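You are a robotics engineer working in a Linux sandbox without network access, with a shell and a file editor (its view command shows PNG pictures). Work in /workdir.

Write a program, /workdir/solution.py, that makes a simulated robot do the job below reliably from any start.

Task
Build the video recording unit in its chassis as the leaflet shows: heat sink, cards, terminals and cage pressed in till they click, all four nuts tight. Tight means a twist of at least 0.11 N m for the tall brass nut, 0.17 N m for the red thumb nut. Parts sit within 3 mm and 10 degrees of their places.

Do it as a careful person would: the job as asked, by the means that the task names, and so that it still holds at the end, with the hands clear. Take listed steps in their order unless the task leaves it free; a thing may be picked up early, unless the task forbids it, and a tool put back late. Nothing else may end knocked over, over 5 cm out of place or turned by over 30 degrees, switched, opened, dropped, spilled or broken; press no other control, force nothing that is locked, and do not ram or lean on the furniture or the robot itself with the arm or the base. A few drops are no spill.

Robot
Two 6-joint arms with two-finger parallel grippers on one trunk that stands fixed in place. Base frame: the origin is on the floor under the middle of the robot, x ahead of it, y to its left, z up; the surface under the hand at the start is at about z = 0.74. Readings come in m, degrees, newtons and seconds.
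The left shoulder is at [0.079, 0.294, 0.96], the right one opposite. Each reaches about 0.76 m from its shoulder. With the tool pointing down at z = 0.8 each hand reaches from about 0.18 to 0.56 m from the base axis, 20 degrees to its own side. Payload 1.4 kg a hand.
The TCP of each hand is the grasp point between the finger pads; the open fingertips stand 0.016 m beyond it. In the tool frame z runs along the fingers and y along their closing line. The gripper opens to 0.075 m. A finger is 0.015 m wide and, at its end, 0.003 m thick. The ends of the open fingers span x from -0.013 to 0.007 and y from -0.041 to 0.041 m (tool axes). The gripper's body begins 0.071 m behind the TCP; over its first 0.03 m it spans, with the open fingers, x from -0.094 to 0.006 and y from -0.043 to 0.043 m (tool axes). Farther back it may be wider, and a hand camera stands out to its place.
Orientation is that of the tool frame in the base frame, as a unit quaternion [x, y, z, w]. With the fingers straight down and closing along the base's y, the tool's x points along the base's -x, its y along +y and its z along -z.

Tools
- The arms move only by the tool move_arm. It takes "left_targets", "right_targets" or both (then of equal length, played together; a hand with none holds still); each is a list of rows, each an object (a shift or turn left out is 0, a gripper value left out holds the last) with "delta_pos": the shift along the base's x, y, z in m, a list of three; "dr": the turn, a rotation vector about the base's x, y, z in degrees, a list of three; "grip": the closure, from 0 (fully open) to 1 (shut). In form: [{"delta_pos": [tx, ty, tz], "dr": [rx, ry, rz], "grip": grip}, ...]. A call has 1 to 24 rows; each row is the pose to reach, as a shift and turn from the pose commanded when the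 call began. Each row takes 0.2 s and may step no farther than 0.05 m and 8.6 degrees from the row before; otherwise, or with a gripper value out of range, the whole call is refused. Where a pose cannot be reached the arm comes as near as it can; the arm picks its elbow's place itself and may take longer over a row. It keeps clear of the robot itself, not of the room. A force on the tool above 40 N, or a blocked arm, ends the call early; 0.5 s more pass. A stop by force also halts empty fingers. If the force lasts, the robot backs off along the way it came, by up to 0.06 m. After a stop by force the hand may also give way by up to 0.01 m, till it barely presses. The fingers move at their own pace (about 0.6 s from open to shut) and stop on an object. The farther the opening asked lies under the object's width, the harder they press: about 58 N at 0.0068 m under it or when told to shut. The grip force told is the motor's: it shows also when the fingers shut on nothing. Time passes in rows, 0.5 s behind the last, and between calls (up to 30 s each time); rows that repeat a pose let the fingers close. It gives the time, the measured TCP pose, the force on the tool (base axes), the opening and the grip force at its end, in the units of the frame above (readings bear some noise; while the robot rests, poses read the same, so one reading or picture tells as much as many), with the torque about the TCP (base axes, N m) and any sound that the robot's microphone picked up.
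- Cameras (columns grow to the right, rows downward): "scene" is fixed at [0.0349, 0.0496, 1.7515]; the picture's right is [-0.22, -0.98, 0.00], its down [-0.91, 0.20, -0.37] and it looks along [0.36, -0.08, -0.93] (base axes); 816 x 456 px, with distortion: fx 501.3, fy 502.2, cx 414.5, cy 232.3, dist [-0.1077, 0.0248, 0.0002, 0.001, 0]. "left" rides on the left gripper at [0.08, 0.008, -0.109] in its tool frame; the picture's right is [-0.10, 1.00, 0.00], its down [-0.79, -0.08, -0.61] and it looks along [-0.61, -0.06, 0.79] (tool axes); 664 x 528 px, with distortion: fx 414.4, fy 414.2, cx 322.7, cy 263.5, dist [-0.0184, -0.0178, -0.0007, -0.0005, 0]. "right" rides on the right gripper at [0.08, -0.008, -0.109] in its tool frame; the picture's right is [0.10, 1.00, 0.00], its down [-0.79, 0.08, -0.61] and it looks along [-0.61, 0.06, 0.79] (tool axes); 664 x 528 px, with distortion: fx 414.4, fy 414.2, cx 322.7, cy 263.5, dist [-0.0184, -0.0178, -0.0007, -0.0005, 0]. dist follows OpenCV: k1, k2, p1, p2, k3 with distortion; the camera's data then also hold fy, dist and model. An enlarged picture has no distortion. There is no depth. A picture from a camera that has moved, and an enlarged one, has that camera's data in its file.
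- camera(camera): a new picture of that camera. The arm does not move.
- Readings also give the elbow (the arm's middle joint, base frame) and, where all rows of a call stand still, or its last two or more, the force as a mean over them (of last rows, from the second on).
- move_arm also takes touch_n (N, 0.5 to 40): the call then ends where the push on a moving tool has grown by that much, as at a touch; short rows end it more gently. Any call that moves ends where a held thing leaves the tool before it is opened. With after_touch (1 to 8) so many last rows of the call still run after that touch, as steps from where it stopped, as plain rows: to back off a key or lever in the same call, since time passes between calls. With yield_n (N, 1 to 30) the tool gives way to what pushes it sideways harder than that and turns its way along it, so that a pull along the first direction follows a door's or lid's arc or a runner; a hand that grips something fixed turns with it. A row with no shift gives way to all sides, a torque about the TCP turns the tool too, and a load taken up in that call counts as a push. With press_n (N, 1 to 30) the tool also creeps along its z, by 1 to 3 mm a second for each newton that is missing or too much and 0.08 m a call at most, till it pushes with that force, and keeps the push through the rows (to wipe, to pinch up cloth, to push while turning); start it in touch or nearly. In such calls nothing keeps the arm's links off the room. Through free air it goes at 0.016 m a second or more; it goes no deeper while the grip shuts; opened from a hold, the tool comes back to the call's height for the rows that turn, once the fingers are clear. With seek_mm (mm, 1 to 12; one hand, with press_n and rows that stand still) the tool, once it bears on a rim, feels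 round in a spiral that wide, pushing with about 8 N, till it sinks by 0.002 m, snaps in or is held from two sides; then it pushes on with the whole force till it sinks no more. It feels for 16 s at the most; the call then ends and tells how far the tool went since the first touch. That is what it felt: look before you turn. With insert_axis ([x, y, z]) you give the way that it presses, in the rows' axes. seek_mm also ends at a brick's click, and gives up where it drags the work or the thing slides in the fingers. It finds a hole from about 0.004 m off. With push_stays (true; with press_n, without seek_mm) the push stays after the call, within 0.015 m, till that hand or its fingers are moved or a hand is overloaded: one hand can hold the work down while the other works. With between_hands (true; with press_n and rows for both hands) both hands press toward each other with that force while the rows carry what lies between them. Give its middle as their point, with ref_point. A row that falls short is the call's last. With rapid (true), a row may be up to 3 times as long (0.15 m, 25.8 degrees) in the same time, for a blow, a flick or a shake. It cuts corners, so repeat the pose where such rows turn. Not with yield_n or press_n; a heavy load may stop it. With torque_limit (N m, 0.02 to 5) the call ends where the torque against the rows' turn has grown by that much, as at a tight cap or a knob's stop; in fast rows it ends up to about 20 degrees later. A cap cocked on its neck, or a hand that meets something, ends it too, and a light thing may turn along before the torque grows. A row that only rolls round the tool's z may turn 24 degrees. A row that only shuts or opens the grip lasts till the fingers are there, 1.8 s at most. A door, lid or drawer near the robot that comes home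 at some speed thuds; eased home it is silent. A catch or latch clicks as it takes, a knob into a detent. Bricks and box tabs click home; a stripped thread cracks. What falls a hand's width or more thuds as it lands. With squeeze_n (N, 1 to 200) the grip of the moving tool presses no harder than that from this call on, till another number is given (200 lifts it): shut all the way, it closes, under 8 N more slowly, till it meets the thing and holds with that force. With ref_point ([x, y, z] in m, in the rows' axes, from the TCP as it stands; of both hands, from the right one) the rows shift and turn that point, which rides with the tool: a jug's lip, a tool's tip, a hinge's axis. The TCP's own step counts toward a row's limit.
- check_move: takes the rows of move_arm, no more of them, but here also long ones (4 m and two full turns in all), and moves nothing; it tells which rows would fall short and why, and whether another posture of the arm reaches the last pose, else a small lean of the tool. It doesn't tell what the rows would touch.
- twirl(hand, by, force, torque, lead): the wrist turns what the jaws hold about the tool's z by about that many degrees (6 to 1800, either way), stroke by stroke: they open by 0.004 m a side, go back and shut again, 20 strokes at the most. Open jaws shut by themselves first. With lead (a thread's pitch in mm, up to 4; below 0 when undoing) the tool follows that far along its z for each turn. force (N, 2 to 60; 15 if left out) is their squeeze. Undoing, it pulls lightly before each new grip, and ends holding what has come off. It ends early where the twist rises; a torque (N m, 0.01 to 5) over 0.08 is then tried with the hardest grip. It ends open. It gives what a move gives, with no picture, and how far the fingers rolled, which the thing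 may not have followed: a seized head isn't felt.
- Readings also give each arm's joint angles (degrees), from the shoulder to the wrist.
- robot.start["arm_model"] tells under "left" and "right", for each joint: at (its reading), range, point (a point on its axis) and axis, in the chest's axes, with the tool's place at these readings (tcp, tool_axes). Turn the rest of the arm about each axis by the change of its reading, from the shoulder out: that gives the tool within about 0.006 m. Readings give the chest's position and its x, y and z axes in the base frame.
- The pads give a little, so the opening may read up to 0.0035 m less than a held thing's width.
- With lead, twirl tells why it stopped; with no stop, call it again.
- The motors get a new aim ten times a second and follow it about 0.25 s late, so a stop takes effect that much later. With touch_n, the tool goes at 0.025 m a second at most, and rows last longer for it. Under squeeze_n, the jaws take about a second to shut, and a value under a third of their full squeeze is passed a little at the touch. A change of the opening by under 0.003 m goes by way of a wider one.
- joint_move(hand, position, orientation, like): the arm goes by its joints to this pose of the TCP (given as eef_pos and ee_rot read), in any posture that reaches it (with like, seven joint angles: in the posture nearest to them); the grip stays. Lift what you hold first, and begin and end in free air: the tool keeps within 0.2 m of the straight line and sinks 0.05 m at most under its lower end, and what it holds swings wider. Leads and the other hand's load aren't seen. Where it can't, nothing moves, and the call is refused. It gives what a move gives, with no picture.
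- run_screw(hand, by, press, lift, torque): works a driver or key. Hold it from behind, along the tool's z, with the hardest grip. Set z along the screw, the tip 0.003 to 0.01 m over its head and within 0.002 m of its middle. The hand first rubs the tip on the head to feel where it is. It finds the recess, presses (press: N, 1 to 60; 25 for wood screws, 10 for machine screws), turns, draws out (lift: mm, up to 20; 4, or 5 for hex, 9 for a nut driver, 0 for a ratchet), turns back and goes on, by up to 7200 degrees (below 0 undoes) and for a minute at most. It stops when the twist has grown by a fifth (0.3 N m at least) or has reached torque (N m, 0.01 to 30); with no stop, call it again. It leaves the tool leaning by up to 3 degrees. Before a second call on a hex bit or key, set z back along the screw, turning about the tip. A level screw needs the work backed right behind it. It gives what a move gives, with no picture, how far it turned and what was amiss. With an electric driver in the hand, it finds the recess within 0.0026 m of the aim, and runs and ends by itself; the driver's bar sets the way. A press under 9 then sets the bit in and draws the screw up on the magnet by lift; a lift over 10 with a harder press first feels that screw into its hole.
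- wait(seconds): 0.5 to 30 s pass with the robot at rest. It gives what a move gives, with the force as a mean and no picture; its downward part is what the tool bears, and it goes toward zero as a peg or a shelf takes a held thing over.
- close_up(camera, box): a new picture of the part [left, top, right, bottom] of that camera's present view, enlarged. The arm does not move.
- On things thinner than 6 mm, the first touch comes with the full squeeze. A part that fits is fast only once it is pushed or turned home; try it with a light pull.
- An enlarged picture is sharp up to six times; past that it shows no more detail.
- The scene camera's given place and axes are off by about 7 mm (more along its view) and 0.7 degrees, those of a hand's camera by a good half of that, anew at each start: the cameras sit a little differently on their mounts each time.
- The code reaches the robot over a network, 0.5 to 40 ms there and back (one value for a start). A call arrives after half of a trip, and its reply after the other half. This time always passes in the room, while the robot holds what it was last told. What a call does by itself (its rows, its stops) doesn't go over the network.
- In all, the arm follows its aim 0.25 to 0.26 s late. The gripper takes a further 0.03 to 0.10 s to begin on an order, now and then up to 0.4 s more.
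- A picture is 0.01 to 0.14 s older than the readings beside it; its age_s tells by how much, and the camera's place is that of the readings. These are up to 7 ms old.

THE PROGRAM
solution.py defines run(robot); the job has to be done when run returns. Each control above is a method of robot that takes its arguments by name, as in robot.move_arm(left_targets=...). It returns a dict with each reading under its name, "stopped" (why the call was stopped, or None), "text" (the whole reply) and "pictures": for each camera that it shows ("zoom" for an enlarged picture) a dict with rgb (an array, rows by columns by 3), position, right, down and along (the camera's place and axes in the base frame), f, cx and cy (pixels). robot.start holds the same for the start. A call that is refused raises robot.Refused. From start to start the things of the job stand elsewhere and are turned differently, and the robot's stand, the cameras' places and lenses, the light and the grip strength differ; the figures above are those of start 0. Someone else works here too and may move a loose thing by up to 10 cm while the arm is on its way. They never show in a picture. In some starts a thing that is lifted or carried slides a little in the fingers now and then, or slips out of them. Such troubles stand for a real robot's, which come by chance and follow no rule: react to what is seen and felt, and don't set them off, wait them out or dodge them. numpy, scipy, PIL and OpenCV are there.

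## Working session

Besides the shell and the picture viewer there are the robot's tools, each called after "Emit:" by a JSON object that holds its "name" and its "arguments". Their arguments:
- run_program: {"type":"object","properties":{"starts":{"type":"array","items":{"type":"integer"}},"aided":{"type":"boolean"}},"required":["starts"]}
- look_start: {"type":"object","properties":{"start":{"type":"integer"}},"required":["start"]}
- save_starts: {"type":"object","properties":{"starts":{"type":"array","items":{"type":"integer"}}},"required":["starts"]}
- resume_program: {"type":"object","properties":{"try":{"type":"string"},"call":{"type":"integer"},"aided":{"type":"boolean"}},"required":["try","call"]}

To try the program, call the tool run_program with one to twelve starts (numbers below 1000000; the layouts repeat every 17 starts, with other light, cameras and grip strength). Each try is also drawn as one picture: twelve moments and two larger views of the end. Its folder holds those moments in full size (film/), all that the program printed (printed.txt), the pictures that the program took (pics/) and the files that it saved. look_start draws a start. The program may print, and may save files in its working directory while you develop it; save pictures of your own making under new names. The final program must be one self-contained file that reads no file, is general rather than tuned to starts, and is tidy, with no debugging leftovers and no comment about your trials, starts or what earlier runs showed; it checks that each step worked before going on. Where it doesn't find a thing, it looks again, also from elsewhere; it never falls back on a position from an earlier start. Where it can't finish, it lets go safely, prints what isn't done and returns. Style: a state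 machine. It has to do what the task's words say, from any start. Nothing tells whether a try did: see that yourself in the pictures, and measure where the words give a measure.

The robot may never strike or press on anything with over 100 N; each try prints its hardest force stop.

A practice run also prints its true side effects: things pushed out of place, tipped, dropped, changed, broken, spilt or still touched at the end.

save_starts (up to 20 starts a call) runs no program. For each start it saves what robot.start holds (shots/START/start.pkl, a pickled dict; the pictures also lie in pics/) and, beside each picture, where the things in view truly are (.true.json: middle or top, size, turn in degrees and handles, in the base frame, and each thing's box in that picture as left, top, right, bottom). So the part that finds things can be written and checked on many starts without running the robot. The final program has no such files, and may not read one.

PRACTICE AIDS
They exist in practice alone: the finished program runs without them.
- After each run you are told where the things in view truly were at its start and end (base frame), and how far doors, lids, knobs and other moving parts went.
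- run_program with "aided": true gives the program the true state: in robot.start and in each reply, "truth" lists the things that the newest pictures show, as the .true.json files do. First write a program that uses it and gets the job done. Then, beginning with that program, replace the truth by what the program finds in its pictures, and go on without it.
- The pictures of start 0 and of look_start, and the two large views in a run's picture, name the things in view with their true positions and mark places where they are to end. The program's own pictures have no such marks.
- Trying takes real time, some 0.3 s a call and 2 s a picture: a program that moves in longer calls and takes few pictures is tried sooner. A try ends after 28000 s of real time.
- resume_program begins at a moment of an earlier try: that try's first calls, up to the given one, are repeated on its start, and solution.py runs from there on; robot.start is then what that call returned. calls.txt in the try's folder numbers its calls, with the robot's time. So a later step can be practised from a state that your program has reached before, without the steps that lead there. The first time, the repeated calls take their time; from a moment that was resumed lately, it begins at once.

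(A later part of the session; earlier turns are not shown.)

```bash
cd /workdir && cat src/l_hands.py src/m_nuts.py src/p_job.py
```

```text
# ------------------------------------------------------------------------------------------- taking and putting

SQUEEZE = 30.0


def like(kind, T, other):
    """The pose nearest to another one in which a part looks just as at T."""
    if kind not in ROUND:
        return min(twins(kind, T), key=lambda twin: gap(twin, other)[1])
    middle, axis, now = MODELS[kind].middle, T[:3, :3] @ ROUND[kind], other[:3, :3] @ ROUND[kind]
    R = spin(swing(now, axis if axis @ now > 0 or kind != "coin cell" else -axis)) @ other[:3, :3]
    return pose(apply(T, middle) - R @ middle, R)


def within_reach(arm, T, point=(0, 0, 0)):
    """The tool pose, leant about a point of the tool as little as the arm needs to take it."""
    waist = np.radians(arm.readings(T)[0])
    poses = np.array([turned(T, sign * a * at(np.sin(waist), -np.cos(waist), 0), apply(T, point))
                      for a in np.arange(0, 25, 0.5) for sign in (1, -1)])
    spare = np.minimum(arm.reach(poses), LEEWAY / 2)
    return poses[spare.argmax()]


def above(arm, relief, T, least, shell, room):
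    """The lowest tool pose, at least so high above T, at which a shell has that much room."""
    for height in np.arange(least, 160, 4):
        lifted = within_reach(arm, shifted(T, height * Z))
        if relief.room(lifted[None], shell)[0] > room:
            break
    return lifted


def widest_gap(arm, relief, T, width, most):
    """How far each finger can stand off a part without coming near other things."""
    gaps = np.arange(1.0, min(most, (WIDEST - width) / 2) + 0.1, 0.5)
    rooms = np.array([relief.room(T[None], hand_shell(arm.side, width + 2 * g))[0] for g in gaps])
    return gaps[np.argmax(np.minimum(gaps, rooms + 0.5) + 0.01 * gaps)]


def rise(arm, height):
    arm.settle(within_reach(arm, shifted(arm.T, height * Z)), 5, 2)


def look_at(bench, arm, thing):
    """The fit of a part at about the place where it was last known to lie."""
    view, _ = bench.look(arm, around(thing.middle, 1.4 * thing.model.radius + 5))
    return bench.identify(arm, view, thing.kind, thing.middle, thing)


def take(bench, arm, thing, move):
    """From above the part: goes down round it, shuts the fingers and lifts it."""
    tool, model = move.start @ move.grip, thing.model
    arm.opening = move.width + 2 * widest_gap(arm, bench.relief(thing), tool, move.width, 6)
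    tips = apply(tool, [(x, 0, FINGER[0][0]) for x in (FINGER[0][1], FINGER_FRONT)])[:, 2].min()
    arm.settle(within_reach(arm, shifted(tool, (apply(move.start, model.corners)[:, 2].max() + 6 - tips) * Z)))
    arm.glide([tool], 5.0)
    debug(f"  down: miss {arm.miss(tool).round(1)}")  #d
    for _ in range(2):
        if arm.miss(tool)[2] > -3.5 and np.abs(arm.miss(tool)).max() > 1.3:
            arm.glide([tool])
    debug(f"  at grip: miss {arm.miss(tool).round(1)} {gap(tool, arm.T)[1]:.1f} force {arm.force}")  #d
    if np.abs(arm.miss(tool)).max() > 3:
        raise Trouble(f"the fingers did not get round the {thing.kind}")
    x, _, z, _, turn, _ = difference(inv(tool) @ arm.T, HERE)
    arm.close(SQUEEZE)
    debug(f"  closed: width {arm.width:.1f} of {move.width:.1f} squeeze {arm.squeeze} miss {arm.miss(tool).round(1)}")  #d
    if not holds(arm, move.width):
        raise Trouble(f"the fingers did not close on the {thing.kind}")
    bench.things.remove(thing)
    arm.load = Thing(thing.kind, inv(move.grip @ pose((x, 0, z), spin(turn * Y))), trust((1.2, 0.3, 1.2), (1.5, 2.5, 1.5)))
    rise(arm, 22)


def holds(arm, width):
    return max(width - 4, 0.25 * width) < arm.width < width + 2.5


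def look_at_load(bench, arm):
    """Learns from one pair of pictures where the arm is and how the part sits in its fingers."""
    load = arm.load
    view, _ = bench.look(arm, around(apply(arm.T, load.middle), 1.3 * load.model.radius + 14))
    view.T, covers = arm.mount, [(hand_cover(round(arm.width * 2) / 2), HERE)]
    found = fit(load.model, [view], load.T, load.info, (1.2, 0.8, 0.5, 0.3, 0.22), covers, np.zeros(3))
    snap(f"held {found.score:.2f} n{found.count}", view, [(load.model, found.T), (bench.unit(), inv(arm.T))], covers + [(load.model, found.T)])  #d
    debug(f"  held {found.score:.2f} n{found.count} moved {difference(found.T @ inv(load.T), HERE).round(1)}")  #d
    load.T = found.T
    return found


def hold_at(arm, goal, height=0.0):
    """The tool pose that holds the load so far above a pose."""
    return shifted(like(arm.load.kind, goal, arm.T @ arm.load.T), height * Z) @ inv(arm.load.T)


def load_offset(arm, goal):
    """The shift and turn by which the load is off a pose."""
    held = arm.T @ arm.load.T
    return difference(held, like(arm.load.kind, goal, held))


def push(arm, T, force, slant=0.0):
    """Presses the load down with a force, slanted by a share of the hand's lean, while the tool keeps to T."""
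    foot = arm.load.T[:3, 3]
    done = arm.steer([arm.posture(T, force * unit(slant * T[:3, 2] - (1 - slant) * Z), foot)], 0, 0)
    debug(f"   push {force:.0f}: off {(-arm.miss(T, foot)).round(1)} turn {difference(arm.T, T)[3:].round(1)} F {arm.force} w {arm.width:.1f} {arm.heard}")  #d
    return done


def wiggle(arm, T, force, sideways):
    """Rubs the load round a pose under a light push, so that it finds its way in."""
    foot = arm.load.T[:3, 3]
    pulls = [spin(a * Z) @ X * sideways * min(a / 180, (900 - a) / 120, 1) for a in range(60, 901, 60)]
    arm.steer([arm.posture(T, pull - force * Z, foot) for pull in pulls], 0)
    debug(f"   wiggle: off {(-arm.miss(T, foot)).round(1)} turn {difference(arm.T, T)[3:].round(1)}")  #d


def withdraw(bench, arm):
    """Rises clear with empty fingers and opens them."""
    arm.load = None
    arm.settle(above(arm, bench.relief(), arm.T, 20, hand_shell(arm.side, WIDEST), 3), 5, 2)
    arm.open(WIDEST)


def let_go(bench, arm, width):
    """Opens the fingers as far as there is room and rises clear. Gives the part as it should now lie."""
    thing = Thing(arm.load.kind, arm.T @ arm.load.T, trust(2, 4))
    arm.steer([arm.q], 0)
    arm.open(width + 2 * widest_gap(arm, bench.relief(), arm.T, width, 5))
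    bench.things.append(thing)
    withdraw(bench, arm)
    return thing

# ----------------------------------------------------------------------------------------------- turning the nuts

STROKE_STEP, LONGEST_STROKE, NUT_GAP = 3.75, 105.0, 3.0


class Stroke:
    """The tool poses of a clockwise turn about a nut's axis, and the arm that makes it."""

    def __init__(self, arm, tools, width, nut):
        self.arm, self.tools, self.width, self.nut = arm, tools, width, nut
        self.degrees = STROKE_STEP * (len(tools) - 1)

    def postures(self, order, force=(0, 0, 0)):
        tools = self.tools[::order]
        steps = sorted({0, 1, *range(1, len(tools), 2), len(tools) - 1})
        return [self.arm.posture(tools[k], force, apply(inv(tools[k]), self.nut)) for k in steps]

    def regrip(self, squeeze):
        """Opens the fingers, turns back round the nut and shuts them."""
        arm = self.arm
        aims = [arm.aim] + arm.rows(self.postures(-1)[1:])
        if not arm.send(aims + aims[-1:] * 2, [self.width + 2 * NUT_GAP] * (len(aims) + 1) + [0], squeeze_n=squeeze):
            raise Trouble("the arm was stopped at the nut")

    def turn(self):
        """Turns the nut. Gives the twist (N m) that it then bears."""
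        arm = self.arm
        if not arm.steer(self.postures(1, -1.5 * Z)[1:], 1, 1):
            raise Trouble("the arm was stopped at the nut")
        return arm.moment[2] + np.cross(arm.T[:3, 3] - self.nut, arm.force)[2] / 1000


def longest_run(free):
    """The indices of the longest unbroken run of true values round a circle."""
    ends = np.flatnonzero(np.diff(np.r_[0, free, free, 0])).reshape(-1, 2)
    return np.arange(*max(ends, key=np.ptp, default=(0, 0)))[:len(free)] % len(free)


def best_stroke(arms, relief, kind, place, prices):
    """The longest and safest turn that one of the arms can make at a nut."""
    grips, most = grips_of(kind), int(LONGEST_STROKE / STROKE_STEP) + 1
    nuts = np.array([pose(place, spin(-a * Z)) for a in np.arange(0, 360, STROKE_STEP)])
    useful = (grips.poses[:, 2, 2] < -0.5) & (grips.poses[:, 1, 1] > 0) & (grips.group % 2 == 0)
    useful &= grips.cost < grips.least(grips.cost)[grips.group] + 0.35
    best, stroke = 0, None
    for (side, arm), number in itertools.product(arms.items(), np.flatnonzero(useful)):
        tools, width = nuts @ grips.poses[number], grips.width[number]
        spare = arm.reach(tools) - LEEWAY
        for rough in (True, False):
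            if (spare > 0).sum() * STROKE_STEP + 30 < best:
                spare[:] = 0
            room = relief.room(tools[spare > 0], hand_shell(side, width + 2 * NUT_GAP, rough))
            spare[spare > 0] = np.minimum(spare[spare > 0], 3 * (room - 0.7))
        for least, bonus in ((0, 0), (2, 12), (5, 24), (10, 30)):
            run = longest_run(spare > least)
            run = run[max(len(run) - most, 0) // 2:][:most]
            worth = STROKE_STEP * (len(run) - 1) + bonus - 10 * (grips.cost[number] + prices[side])
            if len(run) > 3 and worth > best:
                best, stroke = worth, Stroke(arm, tools[run], width, np.array(place))
    return stroke

# ------------------------------------------------------------------------------------------------ state machine

class Seat:
    """Where a part belongs, the height at which it enters there, and how it is made fast."""

    def __init__(self, kind, place, mouth, fastening=None, on_board=False):
        self.kind, self.place, self.mouth, self.fastening, self.on_board = kind, np.array(place, float), mouth, fastening, on_board


TOP = BOARD_Z + PCB
LEAFLET = [Seat("board", BOARD_AT, STUD_TOP), *(Seat("brass nut", (*stud, TOP), STUD_TOP, "thread") for stud in STUDS),
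           Seat("coin cell", (-6, -5, TOP), 18.7), Seat("heat sink", (6, 39, 12.6), 14.6, "click"),
           Seat("power card", (20, 77, TOP), 18.6, "click"), Seat("memory card", (-28, 27, TOP), 18.7, "click"),
           *(Seat("terminal", (46, y, TOP), 17.4, "click") for y in (57, 25)),
           Seat("fan", (-48, 40, FLOOR_Z), 20), Seat("filter", (-58, 40, FLOOR_Z), 19.7),
           Seat("cage", (0, -60, FLOOR_Z), 15, "click"), *(Seat("disk", (0, y, 8.7), 28) for y in (-44, -76)),
           Seat("lid", (0, 0, LID_Z), LID_Z + POST_TOP - SHOULDER_Z),
           *(Seat("red nut", (*post, LID_Z + LID_HEIGHT), POST_TOP, "thread") for post in POSTS)]


class State(enum.Enum):
    FIND_KIT = "find_kit"
    SURVEY = "survey"
    SEARCH = "search"
    NEXT_STEP = "next_step"
    PLAN = "plan"
    APPROACH = "approach"
    GRIP = "grip"
    CARRY = "carry"
    LOWER = "lower"
    PRESS = "press"
    TIGHTEN = "tighten"
    RELEASE = "release"
    INSPECT = "inspect"
    RECOVER = "recover"
    GIVE_UP = "give_up"
    FINISH = "finish"
    DONE = "done"


class Job:
    """Each state is a method that does one step, checks it and returns the next state."""

    def __init__(self, robot):
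        self.robot, self.state, self.rng = robot, State.FIND_KIT, np.random.default_rng(0)
        self.arms, self.arm, self.bench = {}, None, None
        self.todo, self.undone = list(LEAFLET), []
        self.thing, self.move, self.lost_at = None, None, None
        self.looks = self.plans = self.tries = self.troubles = 0

    def step(self):
        try:
            self.state = getattr(self, self.state.value)()
        except Trouble as trouble:
            debug(f"TROUBLE in {self.state.value}: {trouble}")  #d
            self.troubles += 1
            self.state = State.RECOVER

    def park(self, arm):
        travel(arm, self.bench.fog(), PARK * (SIDES[arm.side], 1, 1, 1, 1, 1))

    def use(self, arm):
        """Lets this arm work: the other one gets out of its way, and the first time its errors are learnt."""
        if arm is not self.arm:
            other = next(other for other in self.arms.values() if other is not arm)
            travel(other, self.bench.relief() if other is self.arm else self.bench.fog(), PARK * (SIDES[other.side], 1, 1, 1, 1, 1))
            self.arm = arm
        if arm.mount is arm.told_mount:
            measure_mount(arm)
        for _ in range(8):
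            sightings = [sighting[0] for sighting in arm.calibration.sightings]
            if len(sightings) >= 3 and arm.whites:
                return
            travel(arm, self.bench.fog(), chassis_vantage(arm, self.bench.fog(), sightings, self.rng))
            view, score = self.bench.look(arm)
            debug(f"{arm.side} sighting {score:.2f}")  #d
            if score and len(sightings) >= 2 and arm.whites:
                self.bench.examine(arm, view)
        raise Trouble(f"the {arm.side} camera does not find the kit")

    def find_kit(self):
        kit = find_kit(View(self.robot.start["pictures"]["scene"])).T
        self.arms = {side: Arm(self.robot, side, kit) for side in SIDES}
        self.bench = Bench(kit)
        self.use(self.arms["left"])
        return State.SURVEY

    def explore(self, interest):
        """Looks from where most of the interesting cells show. Gives how much that was worth."""
        offers = [(*self.bench.best_vantage(arm, interest, self.rng), arm) for arm in self.arms.values()]
        T, gain, arm = max(offers, key=lambda offer: offer[1] * (2.5 if offer[2] is self.arm else 1))
        debug(f"search {arm.side} gains {[round(o[1]) for o in offers]} missing {[k for k in SIGNS if self.bench.missing(k)]}")  #d
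        fresh = len(arm.calibration.sightings) < 3
        self.looks += 1
        self.use(arm)
        if not fresh and T is not None:
            travel(arm, self.bench.fog(), T)
            self.bench.examine(arm, self.bench.look(arm)[0])
        return max(offer[1] for offer in offers)

    def survey(self):
        if any(map(self.bench.missing, SIGNS)) and self.looks < 12 and self.explore(np.ones(len(CELLS_SEARCHED))) > 25:
            return State.SURVEY
        return State.NEXT_STEP

    @property
    def seat(self):
        return self.todo[0]

    def next_step(self):
        if not self.todo:
            return State.FINISH
        debug(f"== {self.seat.kind} {self.seat.place}")  #d
        self.looks = self.plans = self.tries = self.troubles = 0
        self.lost_at = None
        return State.SEARCH

    def search(self):
        loose = self.bench.loose(self.seat.kind)
        if loose:
            self.thing = loose[0]
            return State.PLAN
        if self.looks > 18:
            return State.GIVE_UP
        interest = np.ones(len(CELLS_SEARCHED))
        if self.lost_at is not None:
            interest = 0.05 + 3 * np.exp(-0.5 * (np.linalg.norm(CELLS_SEARCHED - self.lost_at, axis=1) / 70) ** 2)
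        self.explore(interest)
        return State.SEARCH

    def lose(self, place):
        """The part is no longer where it was: it is sought round that place."""
        self.bench.forget(self.thing)
        self.lost_at, self.looks = place * (1, 1, 0), 0
        return State.SEARCH

    def plan(self):
        self.plans += 1
        held = self.arm.load is not None
        prices = {side: 0.7 * (arm is not self.arm) for side, arm in self.arms.items()}
        prices.update(regrasp=REGRASP, direct=np.inf if held and self.tries > 2 else 0)
        cost, move = plan(self.bench, self.arms, self.thing, [pose(self.seat.place)], prices, self.rng)
        if move is None or self.plans > 14:
            debug("no plan")  #d
            return State.GIVE_UP
        self.move, self.tries = move, 0
        debug(f"plan {cost:.1f} {self.move.side} w{self.move.width:.0f} lean {angle((self.move.start @ self.move.grip)[:3, 2], -Z):.0f}>{angle((self.move.end @ self.move.grip)[:3, 2], -Z):.0f} onto {self.move.onto} {self.thing.middle.round()} > {self.move.end[:3, 3].round()}")  #d
        return State.CARRY if held else State.APPROACH

    def approach(self):
        arm, relief, thing, move = self.arms[self.move.side], self.bench.relief(), self.thing, self.move
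        self.use(arm)
        arm.opening = WIDEST
        travel(arm, relief, above(arm, relief, move.start @ move.grip, 24, hand_shell(arm.side, WIDEST), 5))
        found = look_at(self.bench, arm, thing)
        debug(f"  seen {found.score:.2f} c{found.colour:.2f} s{found.shown:.2f} moved {np.round(gap(like(thing.kind, found.T, move.start), move.start, thing.model.middle), 1)}")  #d
        if found.score < 0.55 or found.colour < 0:
            return self.lose(thing.middle)
        thing.T, planned = found.T, move.start
        move.start = like(thing.kind, found.T, planned)
        shift, turn = gap(planned, move.start, thing.model.middle)
        return State.GRIP if shift < 3 and turn < 5 else State.PLAN

    def grip(self):
        take(self.bench, self.arm, self.thing, self.move)
        return State.CARRY

    def entry(self):
        """How far above its end the part begins to enter its place."""
        onto = self.move.onto
        return 0 if onto == "ground" else (self.seat.mouth - self.seat.place[2] if onto == "seat" else HOLDERS[onto][2])

    def carry(self):
        arm, relief = self.arm, self.bench.relief()
        tool = self.move.end @ self.move.grip
        travel(arm, relief, above(arm, relief, tool, self.entry() + 10, arm.shell(), 4 + 0.06 * self.thing.model.radius))
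        return State.LOWER

    def lower(self):
        arm, goal = self.arm, self.move.end
        self.tries += 1
        for again in range(3):
            if not holds(arm, self.move.width):
                raise Trouble(f"the {self.thing.kind} has slipped out")
            look_at_load(self.bench, arm)
            foot = arm.load.T[:3, 3]
            start = within_reach(arm, hold_at(arm, goal, self.entry() + 8), foot)
            if again == 2 or (np.divide(gap(start, arm.T, foot), (7, 2.5)) < 1).all():
                break
            arm.settle(start, 3, 2, foot)
        fastening = self.seat.fastening if self.move.onto == "seat" else None
        tool, arm.heard = hold_at(arm, goal, self.entry() - 3 if fastening == "thread" else 0), ""
        arm.glide([within_reach(arm, hold_at(arm, goal, self.entry() + 3), foot), tool], 2.5, foot)
        debug(f"  lowered {(-arm.miss(tool, foot)).round(1)}")  #d
        if self.move.onto == "ground":
            return State.RELEASE
        push(arm, tool, 3)
        for again in range(2):
            look_at_load(self.bench, arm)
            off = load_offset(arm, goal)
            debug(f"  seen at {off.round(1)}")  #d
            if off[2] < 1.8 or fastening and (off[2] < self.entry() - 1.2 or np.hypot(*off[:2]) < 0.8):
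                return {"click": State.PRESS, "thread": State.TIGHTEN, None: State.RELEASE}[fastening]
            if not again:
                wiggle(arm, hold_at(arm, goal, off[2]), 3, 2.5)
        raise Trouble(f"the {self.thing.kind} does not go in")

    def press(self):
        arm = self.arm
        tool = hold_at(arm, self.move.end)
        for force in range(6, 34, 3):
            if "snap" in arm.heard or not push(arm, tool, force, np.clip((force - 12) / 20, 0, 0.7)):
                break
        if "snap" not in arm.heard:
            debug("NO SNAP")  #d
        return State.RELEASE

    def tighten(self):
        return State.RELEASE

    def release(self):
        self.thing = let_go(self.bench, self.arm, self.move.width)
        if self.move.onto == "seat":
            return State.INSPECT
        self.thing.T = self.move.rest
        return State.PLAN

    def inspect(self):
        arm, thing = self.arm, self.thing
        view, _ = self.bench.look(arm, around(thing.middle, 1.3 * thing.model.radius + 8))
        covers = arm.cover() + self.bench.covers(view.T[:3, 3], thing.middle, 1.5 * thing.model.radius, thing)
        found = fit(thing.model, [view], thing.T, trust(2, 3), (1.5, 1, 0.6, 0.4, 0.25), covers)
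        snap(f"seated {found.score:.2f}", view, [(thing.model, found.T), (self.bench.unit(), HERE)], covers + [(thing.model, found.T)])  #d
        debug(f"  seated {found.score:.2f} n{found.count} off {difference(found.T, like(thing.kind, self.move.end, found.T)).round(1)}")  #d
        thing.T, thing.seated = self.move.end, True
        self.todo.pop(0)
        return State.NEXT_STEP

    def recover(self):
        arm = self.arm
        if self.troubles > 12:
            return State.GIVE_UP
        if arm.load and holds(arm, self.move.width):
            rise(arm, 20)
            return State.CARRY if self.tries < 3 and self.troubles % 4 else State.PLAN
        dropped, place = arm.load is not None, arm.T[:3, 3]
        if not dropped and arm.opening == 0:
            arm.open(arm.width + 4)
        withdraw(self.bench, arm)
        return self.lose(place) if dropped else State.SEARCH

    def give_up(self):
        self.undone.append(self.todo.pop(0))
        debug(f"GIVE UP {self.undone[-1].kind}")  #d
        return State.FINISH if self.arm.load else State.NEXT_STEP

    def finish(self):
        return State.DONE


def run(robot):
    np.empty(30_000_000, np.uint8)
    job = Job(robot)
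    while job.state is not State.DONE:
        job.step()
```

```bash
cd /workdir && cat dev/runner.py dev/pt.py dev/pt.sh dev/log.sh dev/res.py dev/sn.py tmp/h8.py tmp/h6.py; ls runs | tail -40; ls dev
```

```text
"""Runs the src modules with debugging output, state pickles and resume."""
from dbg import *
import os,time,io,json,traceback
S=load()
CFG=json.load(open('/workdir/dev/cfg.json'))
class Spy:
    def __init__(s,r): s.r=r;s.start=r.start;s.Refused=r.Refused;s.n=0;s.pics=0;s.t=r.start.get('t',0);s.truth={};s.see(r.start)
    def see(s,x):
        s.t=x.get('t',s.t)
        if x.get('truth'): s.last_truth=x['truth']
    def __getattr__(s,k):
        def f(**kw):
            s.n+=1;x=getattr(s.r,k)(**kw);s.see(x);s.pics+=k in('camera','close_up')
            odd=[l for l in x['text'].split('\n') if l.strip() and not l.startswith(('left_','right_','chest','t:','left joints allow','right joints allow','stops so far','heard'))]
            if k not in('camera','close_up') and odd: debug('  !!',k,odd[0][:150])
            s.last=x
            return x
        return f
SPY=None;LOG=None;NS=[0]
def debug(*a):
    print('%4d %6.1f'%(SPY.n,SPY.t),*a,file=LOG,flush=True)
def snap(name,view,items,covers=()):
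    NS[0]+=1;os.makedirs('snaps',exist_ok=True)
    im=draw(S,view,items,covers);cv2.putText(im,'%d %s'%(SPY.n,name),(4,24),0,.8,(255,255,255),2)
    Image.fromarray(im).save('snaps/%04d_%03d.jpg'%(SPY.n,NS[0]%1000),quality=82)
    if CFG.get('keep'):
        v=dict(rgb=cv2.imencode('.jpg',view.rgb,[1,97])[1],f=view.f,centre=view.centre,T=view.T,name=name,items=[T for m,T in items],kinds=[next((k for k,x in S.MODELS.items() if x is m),None) for m,T in items])
        pickle.dump(v,open('snaps/%04d_%03d.pkl'%(SPY.n,NS[0]%1000),'wb'))
TRACE=[]
def trace(arm,aims): TRACE.append(dict(n=SPY.n,side=arm.side,aims=np.array([S.joints(arm.side,T) for T in aims]),q=arm.q,force=arm.force,moment=arm.moment,width=arm.width,told=SPY.last[arm.side+'_joint angles']))
S.debug=debug;S.snap=snap;S.trace=trace
class P(pickle.Pickler):
    def persistent_id(s,o): return 'robot' if o is SPY else None
def dump(job,path):
    c=None
    if job.bench: c,job.bench.cache=job.bench.cache,{}
    with open(path,'wb') as f: P(f).dump(job)
    if job.bench: job.bench.cache=c
def restore(path,robot=None):
    class U(pickle.Unpickler):
        def persistent_load(s,k): return robot
    return U(open(path,'rb')).load()
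def run(robot):
    global SPY,LOG
    SPY=Spy(robot);LOG=open('debug.txt','w');os.makedirs('states',exist_ok=True);S.SPY=SPY
    if SPY.t>0:
        CFG.update(CFG.get('by',{}).get(os.getcwd().split('start')[-1],{}))
        job=restore(CFG['resume'],SPY);SPY.n=int(os.path.basename(CFG['resume']).split('_')[0])
    else: job=S.Job(SPY)
    if CFG.get('hook'): exec(open(CFG['hook']).read(),dict(S.__dict__,S=S,job=job,SPY=SPY,CFG=CFG))
    n=0
    try:
        while job.state is not S.State.DONE:
            dump(job,'states/%04d_%s.pkl'%(SPY.n,job.state.value))
            if CFG.get('until') and eval(CFG['until'],dict(S.__dict__,job=job,n=n,t=SPY.t)): break
            t0=time.process_time();st=job.state;job.step();n+=1
            if time.process_time()-t0>4: debug('  slow',st.value,'%.1f'%(time.process_time()-t0))
    except Exception:
        debug(traceback.format_exc());print(traceback.format_exc()[-500:])
    pickle.dump(TRACE,open('trace.pkl','wb'));dump(job,'end.pkl');debug('end',job.state.value,'pics',SPY.pics,'cpu %.0f'%time.process_time())
    print('calls',SPY.n,'t',SPY.t,'pics',SPY.pics)
"""Offline planner test: pt.py 0,1,2 [kinds] [v]"""
import sys; sys.path.insert(0,'/workdir/dev')
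from off import *
def bench_of(n):
    f=f'runs/012_start{n}/end.pkl'
    if not os.path.exists(f): f=sorted(glob.glob(f'runs/019_start{n}/states/*next_step.pkl'))[0]
    job=restore(f);b=job.bench;T,K=truth(n)
    for t in list(b.things):
        if t.kind!='red nut' and t.kind not in KEPT_IN.values() and min([verdict(S,t.kind,t.T,x,K)[0] for x in T if KIND.get(x['name'])==t.kind],default=0)>25: b.things.remove(t)
    if n==3: b.things.append(Thing('red nut',pose((-281,-148,-10)),None))
    if n==13: b.things.append(Thing('red nut',pose((-272,-200,-10)),None))
    return job,b,K
def upto(n,k):
    job,b,K=bench_of(n)
    for seat in LEAFLET[:k]:
        if b.loose(seat.kind): th=b.loose(seat.kind)[0];th.T=pose(seat.place);th.seated=True
    return job,b
PR=dict(left=0,right=0,regrasp=6,direct=0)
if __name__=='__main__':
    only=sys.argv[2].split(',') if len(sys.argv)>2 and sys.argv[2] else None;V=len(sys.argv)>3
    S.debug=lambda *a:out.append(' '.join(map(str,a)).replace('np.float64','').replace('  ','')) if V else None
    for n in map(int,sys.argv[1].split(',')):
        job,b,K=bench_of(n);rng=np.random.default_rng(0);t0=time.time();line=[]
        for i,seat in enumerate(LEAFLET):
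            kind=seat.kind
            if not b.loose(kind): line.append(kind[:4]+'?');continue
            th=b.loose(kind)[0];out=[];worst=0
            for k in range(6 if not only or str(i) in only else 0):
                c,m=plan(b,job.arms,th,seat,PR,rng);worst=max(worst,c)
                if m is None: out.append('FAIL at %s up %s'%(th.middle.round(),th.T[2,:3]));break
                A,E=m.start@m.grip,m.end@m.grip
                out.append('%.0f%s w%d %d>%d%s'%(c,m.side[0]+('~%d'%angle(m.end[:3,2],Z) if m.onto=='seat' and kind not in ROUND and angle(m.end[:3,2],Z)%90>1 else ''),m.width,angle(A[:3,2],-Z),angle(E[:3,2],-Z),'' if m.onto=='seat' else ' '+m.onto[:4]))
                if m.onto=='seat': break
                th.T=m.rest
            th.T=pose(seat.place);th.seated=True
            if out and (worst>float(os.environ.get('OVER',9)) or only): line.append(f'{i}'+kind[:4]+'['+'; '.join(out)+']')
        print('==',n,(K-(560,-13,750)).round()[:2],*line,'%.0fs'%(time.time()-t0),flush=True)
export OMP_NUM_THREADS=1
python dev/pt.py 0,2,4,6,8,10,12,14,16 "$@" > tmp/p0.txt 2>&1 & python dev/pt.py 1,3,5,7,9,11,13,15 "$@" > tmp/p1.txt 2>&1; wait; cat tmp/p0.txt tmp/p1.txt | sed 's/  */ /g' | sort -k2 -n
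#!/bin/bash
# log.sh RUN [from] [to] [extra grep -v pattern]
grep -v -e lead -e register -e settle -e search -e sighting -e "  direct" -e slow -e "down: miss" -e "${4:-@@@}" /workdir/runs/$1/debug.txt | awk -v a=${2:-0} -v b=${3:-99999} '$1>=a && $1<=b' | sed -e 's/  */ /g' -e 's/\[ /[/g' -e 's/ \]/]/g' | cut -c1-${W:-230}
import sys,json,glob,os
# res.py RUN CALL STATE [until] [hook]   (entries accumulate per start)
r,n,st=sys.argv[1:4]
c=dict(resume=f'/workdir/runs/{r}/states/{int(n):04d}_{st}.pkl');assert os.path.exists(c['resume'])
if len(sys.argv)>4 and sys.argv[4]: c['until']=sys.argv[4]
if len(sys.argv)>5: c['hook']='/workdir/'+sys.argv[5]
C=json.load(open('/workdir/dev/cfg.json'));by=C.get('by',{});by[r.split('start')[1]]=c
json.dump(dict(keep=0,by=by),open('/workdir/dev/cfg.json','w'))
import sys; sys.path.insert(0,'/workdir/dev')
from dbg import *
import os
# sn.py run from to [cols] [w] [every]
r=glob.glob('/workdir/runs/'+sys.argv[1])[0];a,b=int(sys.argv[2]),int(sys.argv[3]);A=[int(x) for x in sys.argv[4:]]+[None]*3
F=[f for f in sorted(glob.glob(r+'/snaps/*.jpg')) if a<=int(os.path.basename(f)[:4])<=b][::A[2] or 1]
sheet([np.array(Image.open(f)) for f in F],'/workdir/tmp/a.png',A[0] or 5,A[1] or 360);print(len(F))
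import time
def truth(place):
    T=[t for t in getattr(SPY,'last_truth',[]) if ('nut' in t['name'])]
    K=job.bench.trunk
    t=min(T,key=lambda t:np.linalg.norm(apply(K,1000*np.array(t['centre']))-place),default=None)
    return t and (t['yaw'],t['foot_top_z'])
def tighten():
    arm=job.arm;b=job.bench;seat=job.seat.place;kind=job.seat.kind
    if kind=='red nut': seat=seat+3*Z
    th=let_go(b,arm,job.move.width);t0=time.process_time()
    st=best_stroke(job.arms,b.relief(th),kind,seat+2*Z,dict(left=0,right=0));arm=st.arm;debug('stroke',arm.side,st.degrees,angle(st.tools[0][:3,2],-Z),time.process_time()-t0)
    job.use(arm);mid=st.tools[len(st.tools)//2];rel=b.relief()
    travel(arm,rel,above(arm,rel,mid,20,hand_shell(arm.side,WIDEST),4));b.look(arm,around(seat,40))
    arm.opening=st.width+6;arm.settle(shifted(mid,14*Z));arm.glide([mid,*st.tools[len(st.tools)//2::-1]])
    arm.close(10);tight=0;total=0;last=None
    for k in range(70):
        m=st.turn();off=difference(arm.T,st.tools[-1]);total+=st.degrees;tr=''
        if total>900 or k%4==0:
            arm.picture();tr=truth(seat)
            if tr and last and last[0]==k-1 and (last[1]-tr[0]+90)%360-90<0.5*st.degrees or tight: tight+=1
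            last=tr and (k,tr[0])
        debug(k,total,'twist %.2f'%m,'off',off.round(1),'F',arm.force,'w %.1f sq %.1f'%(arm.width,arm.squeeze),arm.heard,tr)
        if 'crack' in arm.heard or tight>13: break
        st.regrip((10,10,10,7,15,15,20,20,25,30,30,40,50,58)[tight])
    arm.open(st.width+6)
    return State.DONE
S.Job.tighten=lambda self:tighten()
import os
N=int(os.getcwd().split('start')[-1])%17
pick={6:[0,1,2],12:[11,12,13,14,15],10:[0,5,6,7,9,10],11:[11,14,15,16],4:[0,1,10],8:[11,12,0,4,5],15:[14,15,9]}[N]
job.todo=[LEAFLET[k] for k in pick]
def truth(kind,place):
    T=[t for t in getattr(SPY,'last_truth',[]) if ('nut' in t['name'])]
    K=job.bench.trunk
    t=min(T,key=lambda t:np.linalg.norm(apply(K,1000*np.array(t['centre']))-place),default=None)
    return t and {k:v for k,v in t.items() if k not in('box','name','size')}
def tighten():
    arm=job.arm;b=job.bench;seat=job.seat.place;nut=arm.T@arm.load.T
    nut=pose((*seat[:2],nut[2,3]),spin(swing(nut[:3,2],Z))@nut[:3,:3]);grip=inv(arm.load.T);w=job.move.width
    R=sweep(arm,b.relief(),grip,w,shifted(nut,(seat[2]-nut[2,3])*Z));debug('ranges',np.array(R).tolist(),truth(0,seat))
    hi,lo=min(R,key=lambda r:max(r[1],0,-r[0]));now=0;hi=min(hi,lo+120)
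    def tool(a): return turned(nut,a*Z,nut[:3,3])@grip
    still=0
    for k in range(16):
        arm.glide([tool(a) for a in np.arange(now,min(lo,now)-1,-4)],6.0,arm.load.T[:3,3],-2*Z)
        debug('stroke',k,'off',difference(arm.T@arm.load.T,tool(lo)@inv(grip)).round(1),'F',arm.force,'M',arm.moment,'w %.1f sq %.1f'%(arm.width,arm.squeeze),arm.heard)
        look_at_load(b,arm);N=arm.T@arm.load.T;debug('  nut at',(N[:3,3]-seat).round(1),'tilt %.1f'%angle(N[:3,2],Z),truth(0,seat))
        nut=shifted(nut,(N[2,3]-nut[2,3])*Z);still+=N[2,3]-seat[2]<1.2
        if still>3: break
        arm.steer([arm.posture(tool(lo))],0,0)
        arm.open(w+6)
        arm.glide([tool(a) for a in np.arange(lo,hi+1,4)],8.0,arm.load.T[:3,3]);now=hi
        arm.close(15);arm.load.T=inv(arm.T)@turned(nut,hi*Z,nut[:3,3])
    return State.RELEASE
S.Job.tighten=lambda self:tighten()
011_start2
011_start4
011_start5
011_start7
011_start8
011_start9
012_start0
012_start1
012_start12
012_start13
012_start14
012_start16
012_start2
012_start3
012_start5
012_start6
012_start7
012_start9
013_start5
013_start6
014_start6
015_start5
016_start6
017_start6
018_start6
019_start10
019_start11
019_start12
019_start15
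019_start4
019_start6
019_start8
020_start6
021_start6
022_start6
023_start15
024_start0
024_start12
024_start13
024_start3
__pycache__
cfg.json
collect.py
data.py
dbg.py
k0.py
k1.py
kept.py
lint.py
log.sh
measure.py
off.py
pt.py
pt.sh
res.py
runner.py
sn.py
```

View /workdir/start0/pics/000_scene.png

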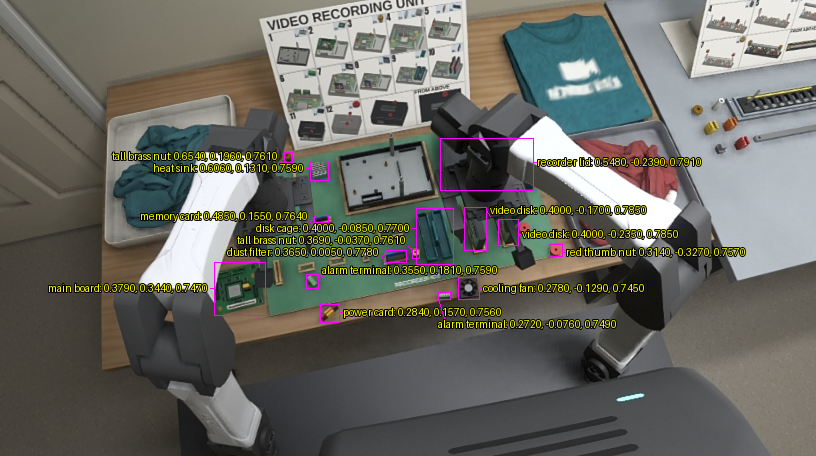

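```bash
cd /workdir && W=170 bash dev/log.sh 019_start10 0 99999 "push" | head -120
```

```text
 34 52.1 == board [10. 35. 9.]
 34 52.1 plan 1.4 left w18 lean 18>18 onto seat [32. 230. 15.] > [10. 35. 9.]
 37 57.1 seen 0.72 c0.57 s0.74 moved [1.2 0.5]
 39 60.3 at grip: miss [0.1 0.2 0.6] 0.3 force [0.3 0.6 1.2]
 40 61.6 closed: width 17.3 of 18.0 squeeze 26.6 miss [0.7 -0.2 1.3]
 44 66.2 held 0.64 n1236 moved [1.1 -0.1 -1. 0.2 -4.3 0.2]
 47 69.5 held 0.65 n1235 moved [0.1 -0. -0.1 -0.1 -0.1 -0.]
 48 72.5 lowered [-0.7 0.5 0.6]
 51 73.2 held 0.65 n1236 moved [-0. -0. 0. 0. 0.1 0.]
 51 73.2 seen at [-0.5 0.9 0.7 0.2 0.2 -0.]
 57 79.3 seated 0.70 n1349 off [-0.4 0.6 0.9 0.5 0.1 0.2]
 57 79.3 == power card [20. 77. 10.6]
 57 79.3 plan 15.1 left w42 lean 9>9 onto ground [-119. 72. 5.] > [-157. 362. -5.]
 60 86.3 seen 0.83 c0.77 s1.00 moved [0.4 0.4]
 62 91.9 at grip: miss [0.7 0.2 -0.4] 0.5 force [0. 0.6 -0.1]
 63 93.2 closed: width 41.3 of 42.0 squeeze 26.3 miss [0.6 -0.6 1.8]
 67 98.1 held 0.83 n467 moved [0.7 -0.3 -0.8 -1.1 -1.3 0.3]
 68 100.5 lowered [-1.5 -0.7 0.7]
 72 104.7 plan 6.4 left w42 lean 33>57 onto seat [-157. 378. -5.] > [20. 77. 11.]
 75 106.6 seen 0.90 c0.73 s1.00 moved [3.1 0.8]
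 75 106.6 plan 5.9 left w42 lean 33>57 onto seat [-158. 375. -4.] > [20. 77. 11.]
 78 108.3 seen 0.90 c0.73 s1.00 moved [0.5 0.2]
 80 111.3 at grip: miss [0.1 0.8 -1.3] 0.2 force [1. 1. 2.5]
 81 112.6 closed: width 41.1 of 42.0 squeeze 26.2 miss [0.7 1.3 -1.1]
 86 121.5 held 0.81 n376 moved [-0.4 -0.1 0.3 -0.3 -0.9 -0.1]
 89 123.1 held 0.83 n376 moved [0. -0. -0. -0. 0.1 0.]
 90 125.9 lowered [1.1 0.4 6.9]
 93 126.6 held 0.62 n376 moved [0.1 -0. 0.1 -0.2 -0.6 -0.2]
 93 126.6 seen at [0.7 1. 7.1 -0.6 -0.1 0.4]
 94 130.9 wiggle: off [0.4 0.9 0.] turn [0.1 0.1 0.1]
 96 130.9 held 0.61 n376 moved [0.1 -0. -0. -0.2 -0.3 -0.2]
 96 130.9 seen at [-0.1 0.9 6.8 -0.1 0.2 0.5]
 96 130.9 TROUBLE in lower: the power card does not go in
 100 134.0 held 0.76 n376 moved [-0.2 -0. 0.5 0.2 -0.8 0.2]
 101 137.3 lowered [1.9 -0.9 7.2]
 104 138.1 held 0.63 n376 moved [0.1 0. -0.2 -0.1 0.2 -0.]
 104 138.1 seen at [2.2 1.8 8. 0. -0.7 0.1]
 105 142.3 wiggle: off [-0.2 0. -0.5] turn [0.2 -0.2 -0.2]
 107 142.3 held 0.61 n376 moved [0.1 0. -0. -0. -0.3 -0.]
 107 142.3 seen at [0.8 -0.1 6.8 -0.1 -0. -0.2]
 117 150.1 seated 0.80 n387 off [0.9 0.3 0.8 -0.3 -0.3 -0.3]
 117 150.1 == memory card [-28. 27. 10.6]
 117 150.1 plan 1.0 left w4 lean 21>21 onto seat [-75. 168. 14.] > [-28. 27. 11.]
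 120 154.8 seen 0.84 c0.74 s0.75 moved [0.2 0.2]
 123 160.3 at grip: miss [0.2 -0.1 -0.8] 0.1 force [-1.2 0.1 0.]
 124 161.9 closed: width 3.8 of 4.4 squeeze 27.9 miss [-0.3 -0. -0.9]
 128 166.1 held 0.81 n240 moved [-0.1 -0. 0.6 0.8 -0.3 -0.]
 129 169.2 lowered [-1.3 -2. 4.4]
 132 169.9 held 0.87 n246 moved [-0.1 0.1 0.2 0.5 -0.2 -0.]
 132 169.9 seen at [-0.2 -2. 5.4 -0.6 0.5 -0.4]
 143 179.2 seated 0.88 n457 off [-0.3 -3.6 -2.3 -1.2 -0.3 -0.]
 143 179.2 == terminal [46. 57. 10.6]
 143 179.2 plan 3.3 left w10 lean 15>15 onto seat [-208. 68. 9.] > [46. 57. 11.]
 146 184.8 seen 0.82 c0.85 s1.00 moved [1.4 0.1]
 148 189.3 at grip: miss [0.9 -0.9 0.1] 0.4 force [-0.5 0.4 0.4]
 149 190.4 closed: width 9.4 of 10.0 squeeze 27.1 miss [1.4 -1.7 1.4]
 153 195.6 held 0.81 n241 moved [-1.3 0. -1.8 0.2 0.7 -0.2]
 156 197.3 held 0.75 n242 moved [-0.1 0. -0. -0.1 0.2 0.3]
 157 199.8 lowered [-0.1 -0.3 1.5]
 160 200.6 held 0.76 n242 moved [0.1 -0.1 -0.2 -0.5 0.1 0.]
 160 200.6 seen at [0.3 -0. 0.6 -0.1 -0.2 0.2]
 167 206.4 seated 0.87 n442 off [0.2 0.1 0.9 0.7 -0.3 0.5]
 167 206.4 == fan [-48. 40. 5.]
 167 206.4 plan 0.6 left w40 lean 3>3 onto seat [-97. 216. 20.] > [-48. 40. 5.]
 170 210.8 seen 0.63 c0.82 s1.00 moved [0.7 0.6]
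 172 215.8 at grip: miss [0.9 -0.8 -0.] 0.3 force [-0.7 -0.1 0.1]
 173 217.1 closed: width 39.5 of 40.0 squeeze 28.0 miss [0.4 -0.8 0.9]
 177 222.4 held 0.67 n317 moved [-1. -0.2 0.2 -0.1 1.2 0.1]
 180 224.1 held 0.68 n316 moved [0. -0.1 -0. -0.1 -0.6 -0.1]
 181 227.2 lowered [1.2 0.1 2.]
 184 228.0 held 0.62 n316 moved [-0.2 0.1 0.4 0.1 -0.3 0.]
 184 228.0 seen at [1.7 0.1 -1.4 0.1 -0.6 0.]
 190 232.8 seated 0.70 n283 off [1.2 0.3 -1.3 0.5 0.7 0.1]
 190 232.8 == filter [-58. 40. 5.]
 190 232.8 plan 0.5 left w3 lean 0>0 onto seat [-195. 18. 28.] > [-58. 40. 5.]
 193 238.8 seen 0.77 c0.83 s0.97 moved [0.7 0.5]
 196 244.9 at grip: miss [0.4 -0.8 0.2] 0.2 force [-0.1 0.2 -0.9]
 197 246.5 closed: width 2.2 of 3.0 squeeze 28.5 miss [-0.3 0.2 -0.1]
 201 250.4 held 0.81 n252 moved [0.7 -0.1 0.6 0.1 0.5 -0.3]
 204 252.7 held 0.81 n253 moved [-0. 0.2 0.1 -0.1 0.1 -0.6]
 205 256.0 lowered [-0.3 -1. 9.7]
 208 256.7 held 0.61 n263 moved [0.6 -0.3 -0.6 0.2 2.1 2.3]
 208 256.7 seen at [-0.9 2. -0.7 2.1 0.2 -2.3]
 214 261.7 seated 0.79 n394 off [-0.9 0.9 0.5 1.6 0.8 -1.4]
 214 261.7 end done pics 96 cpu 67
```

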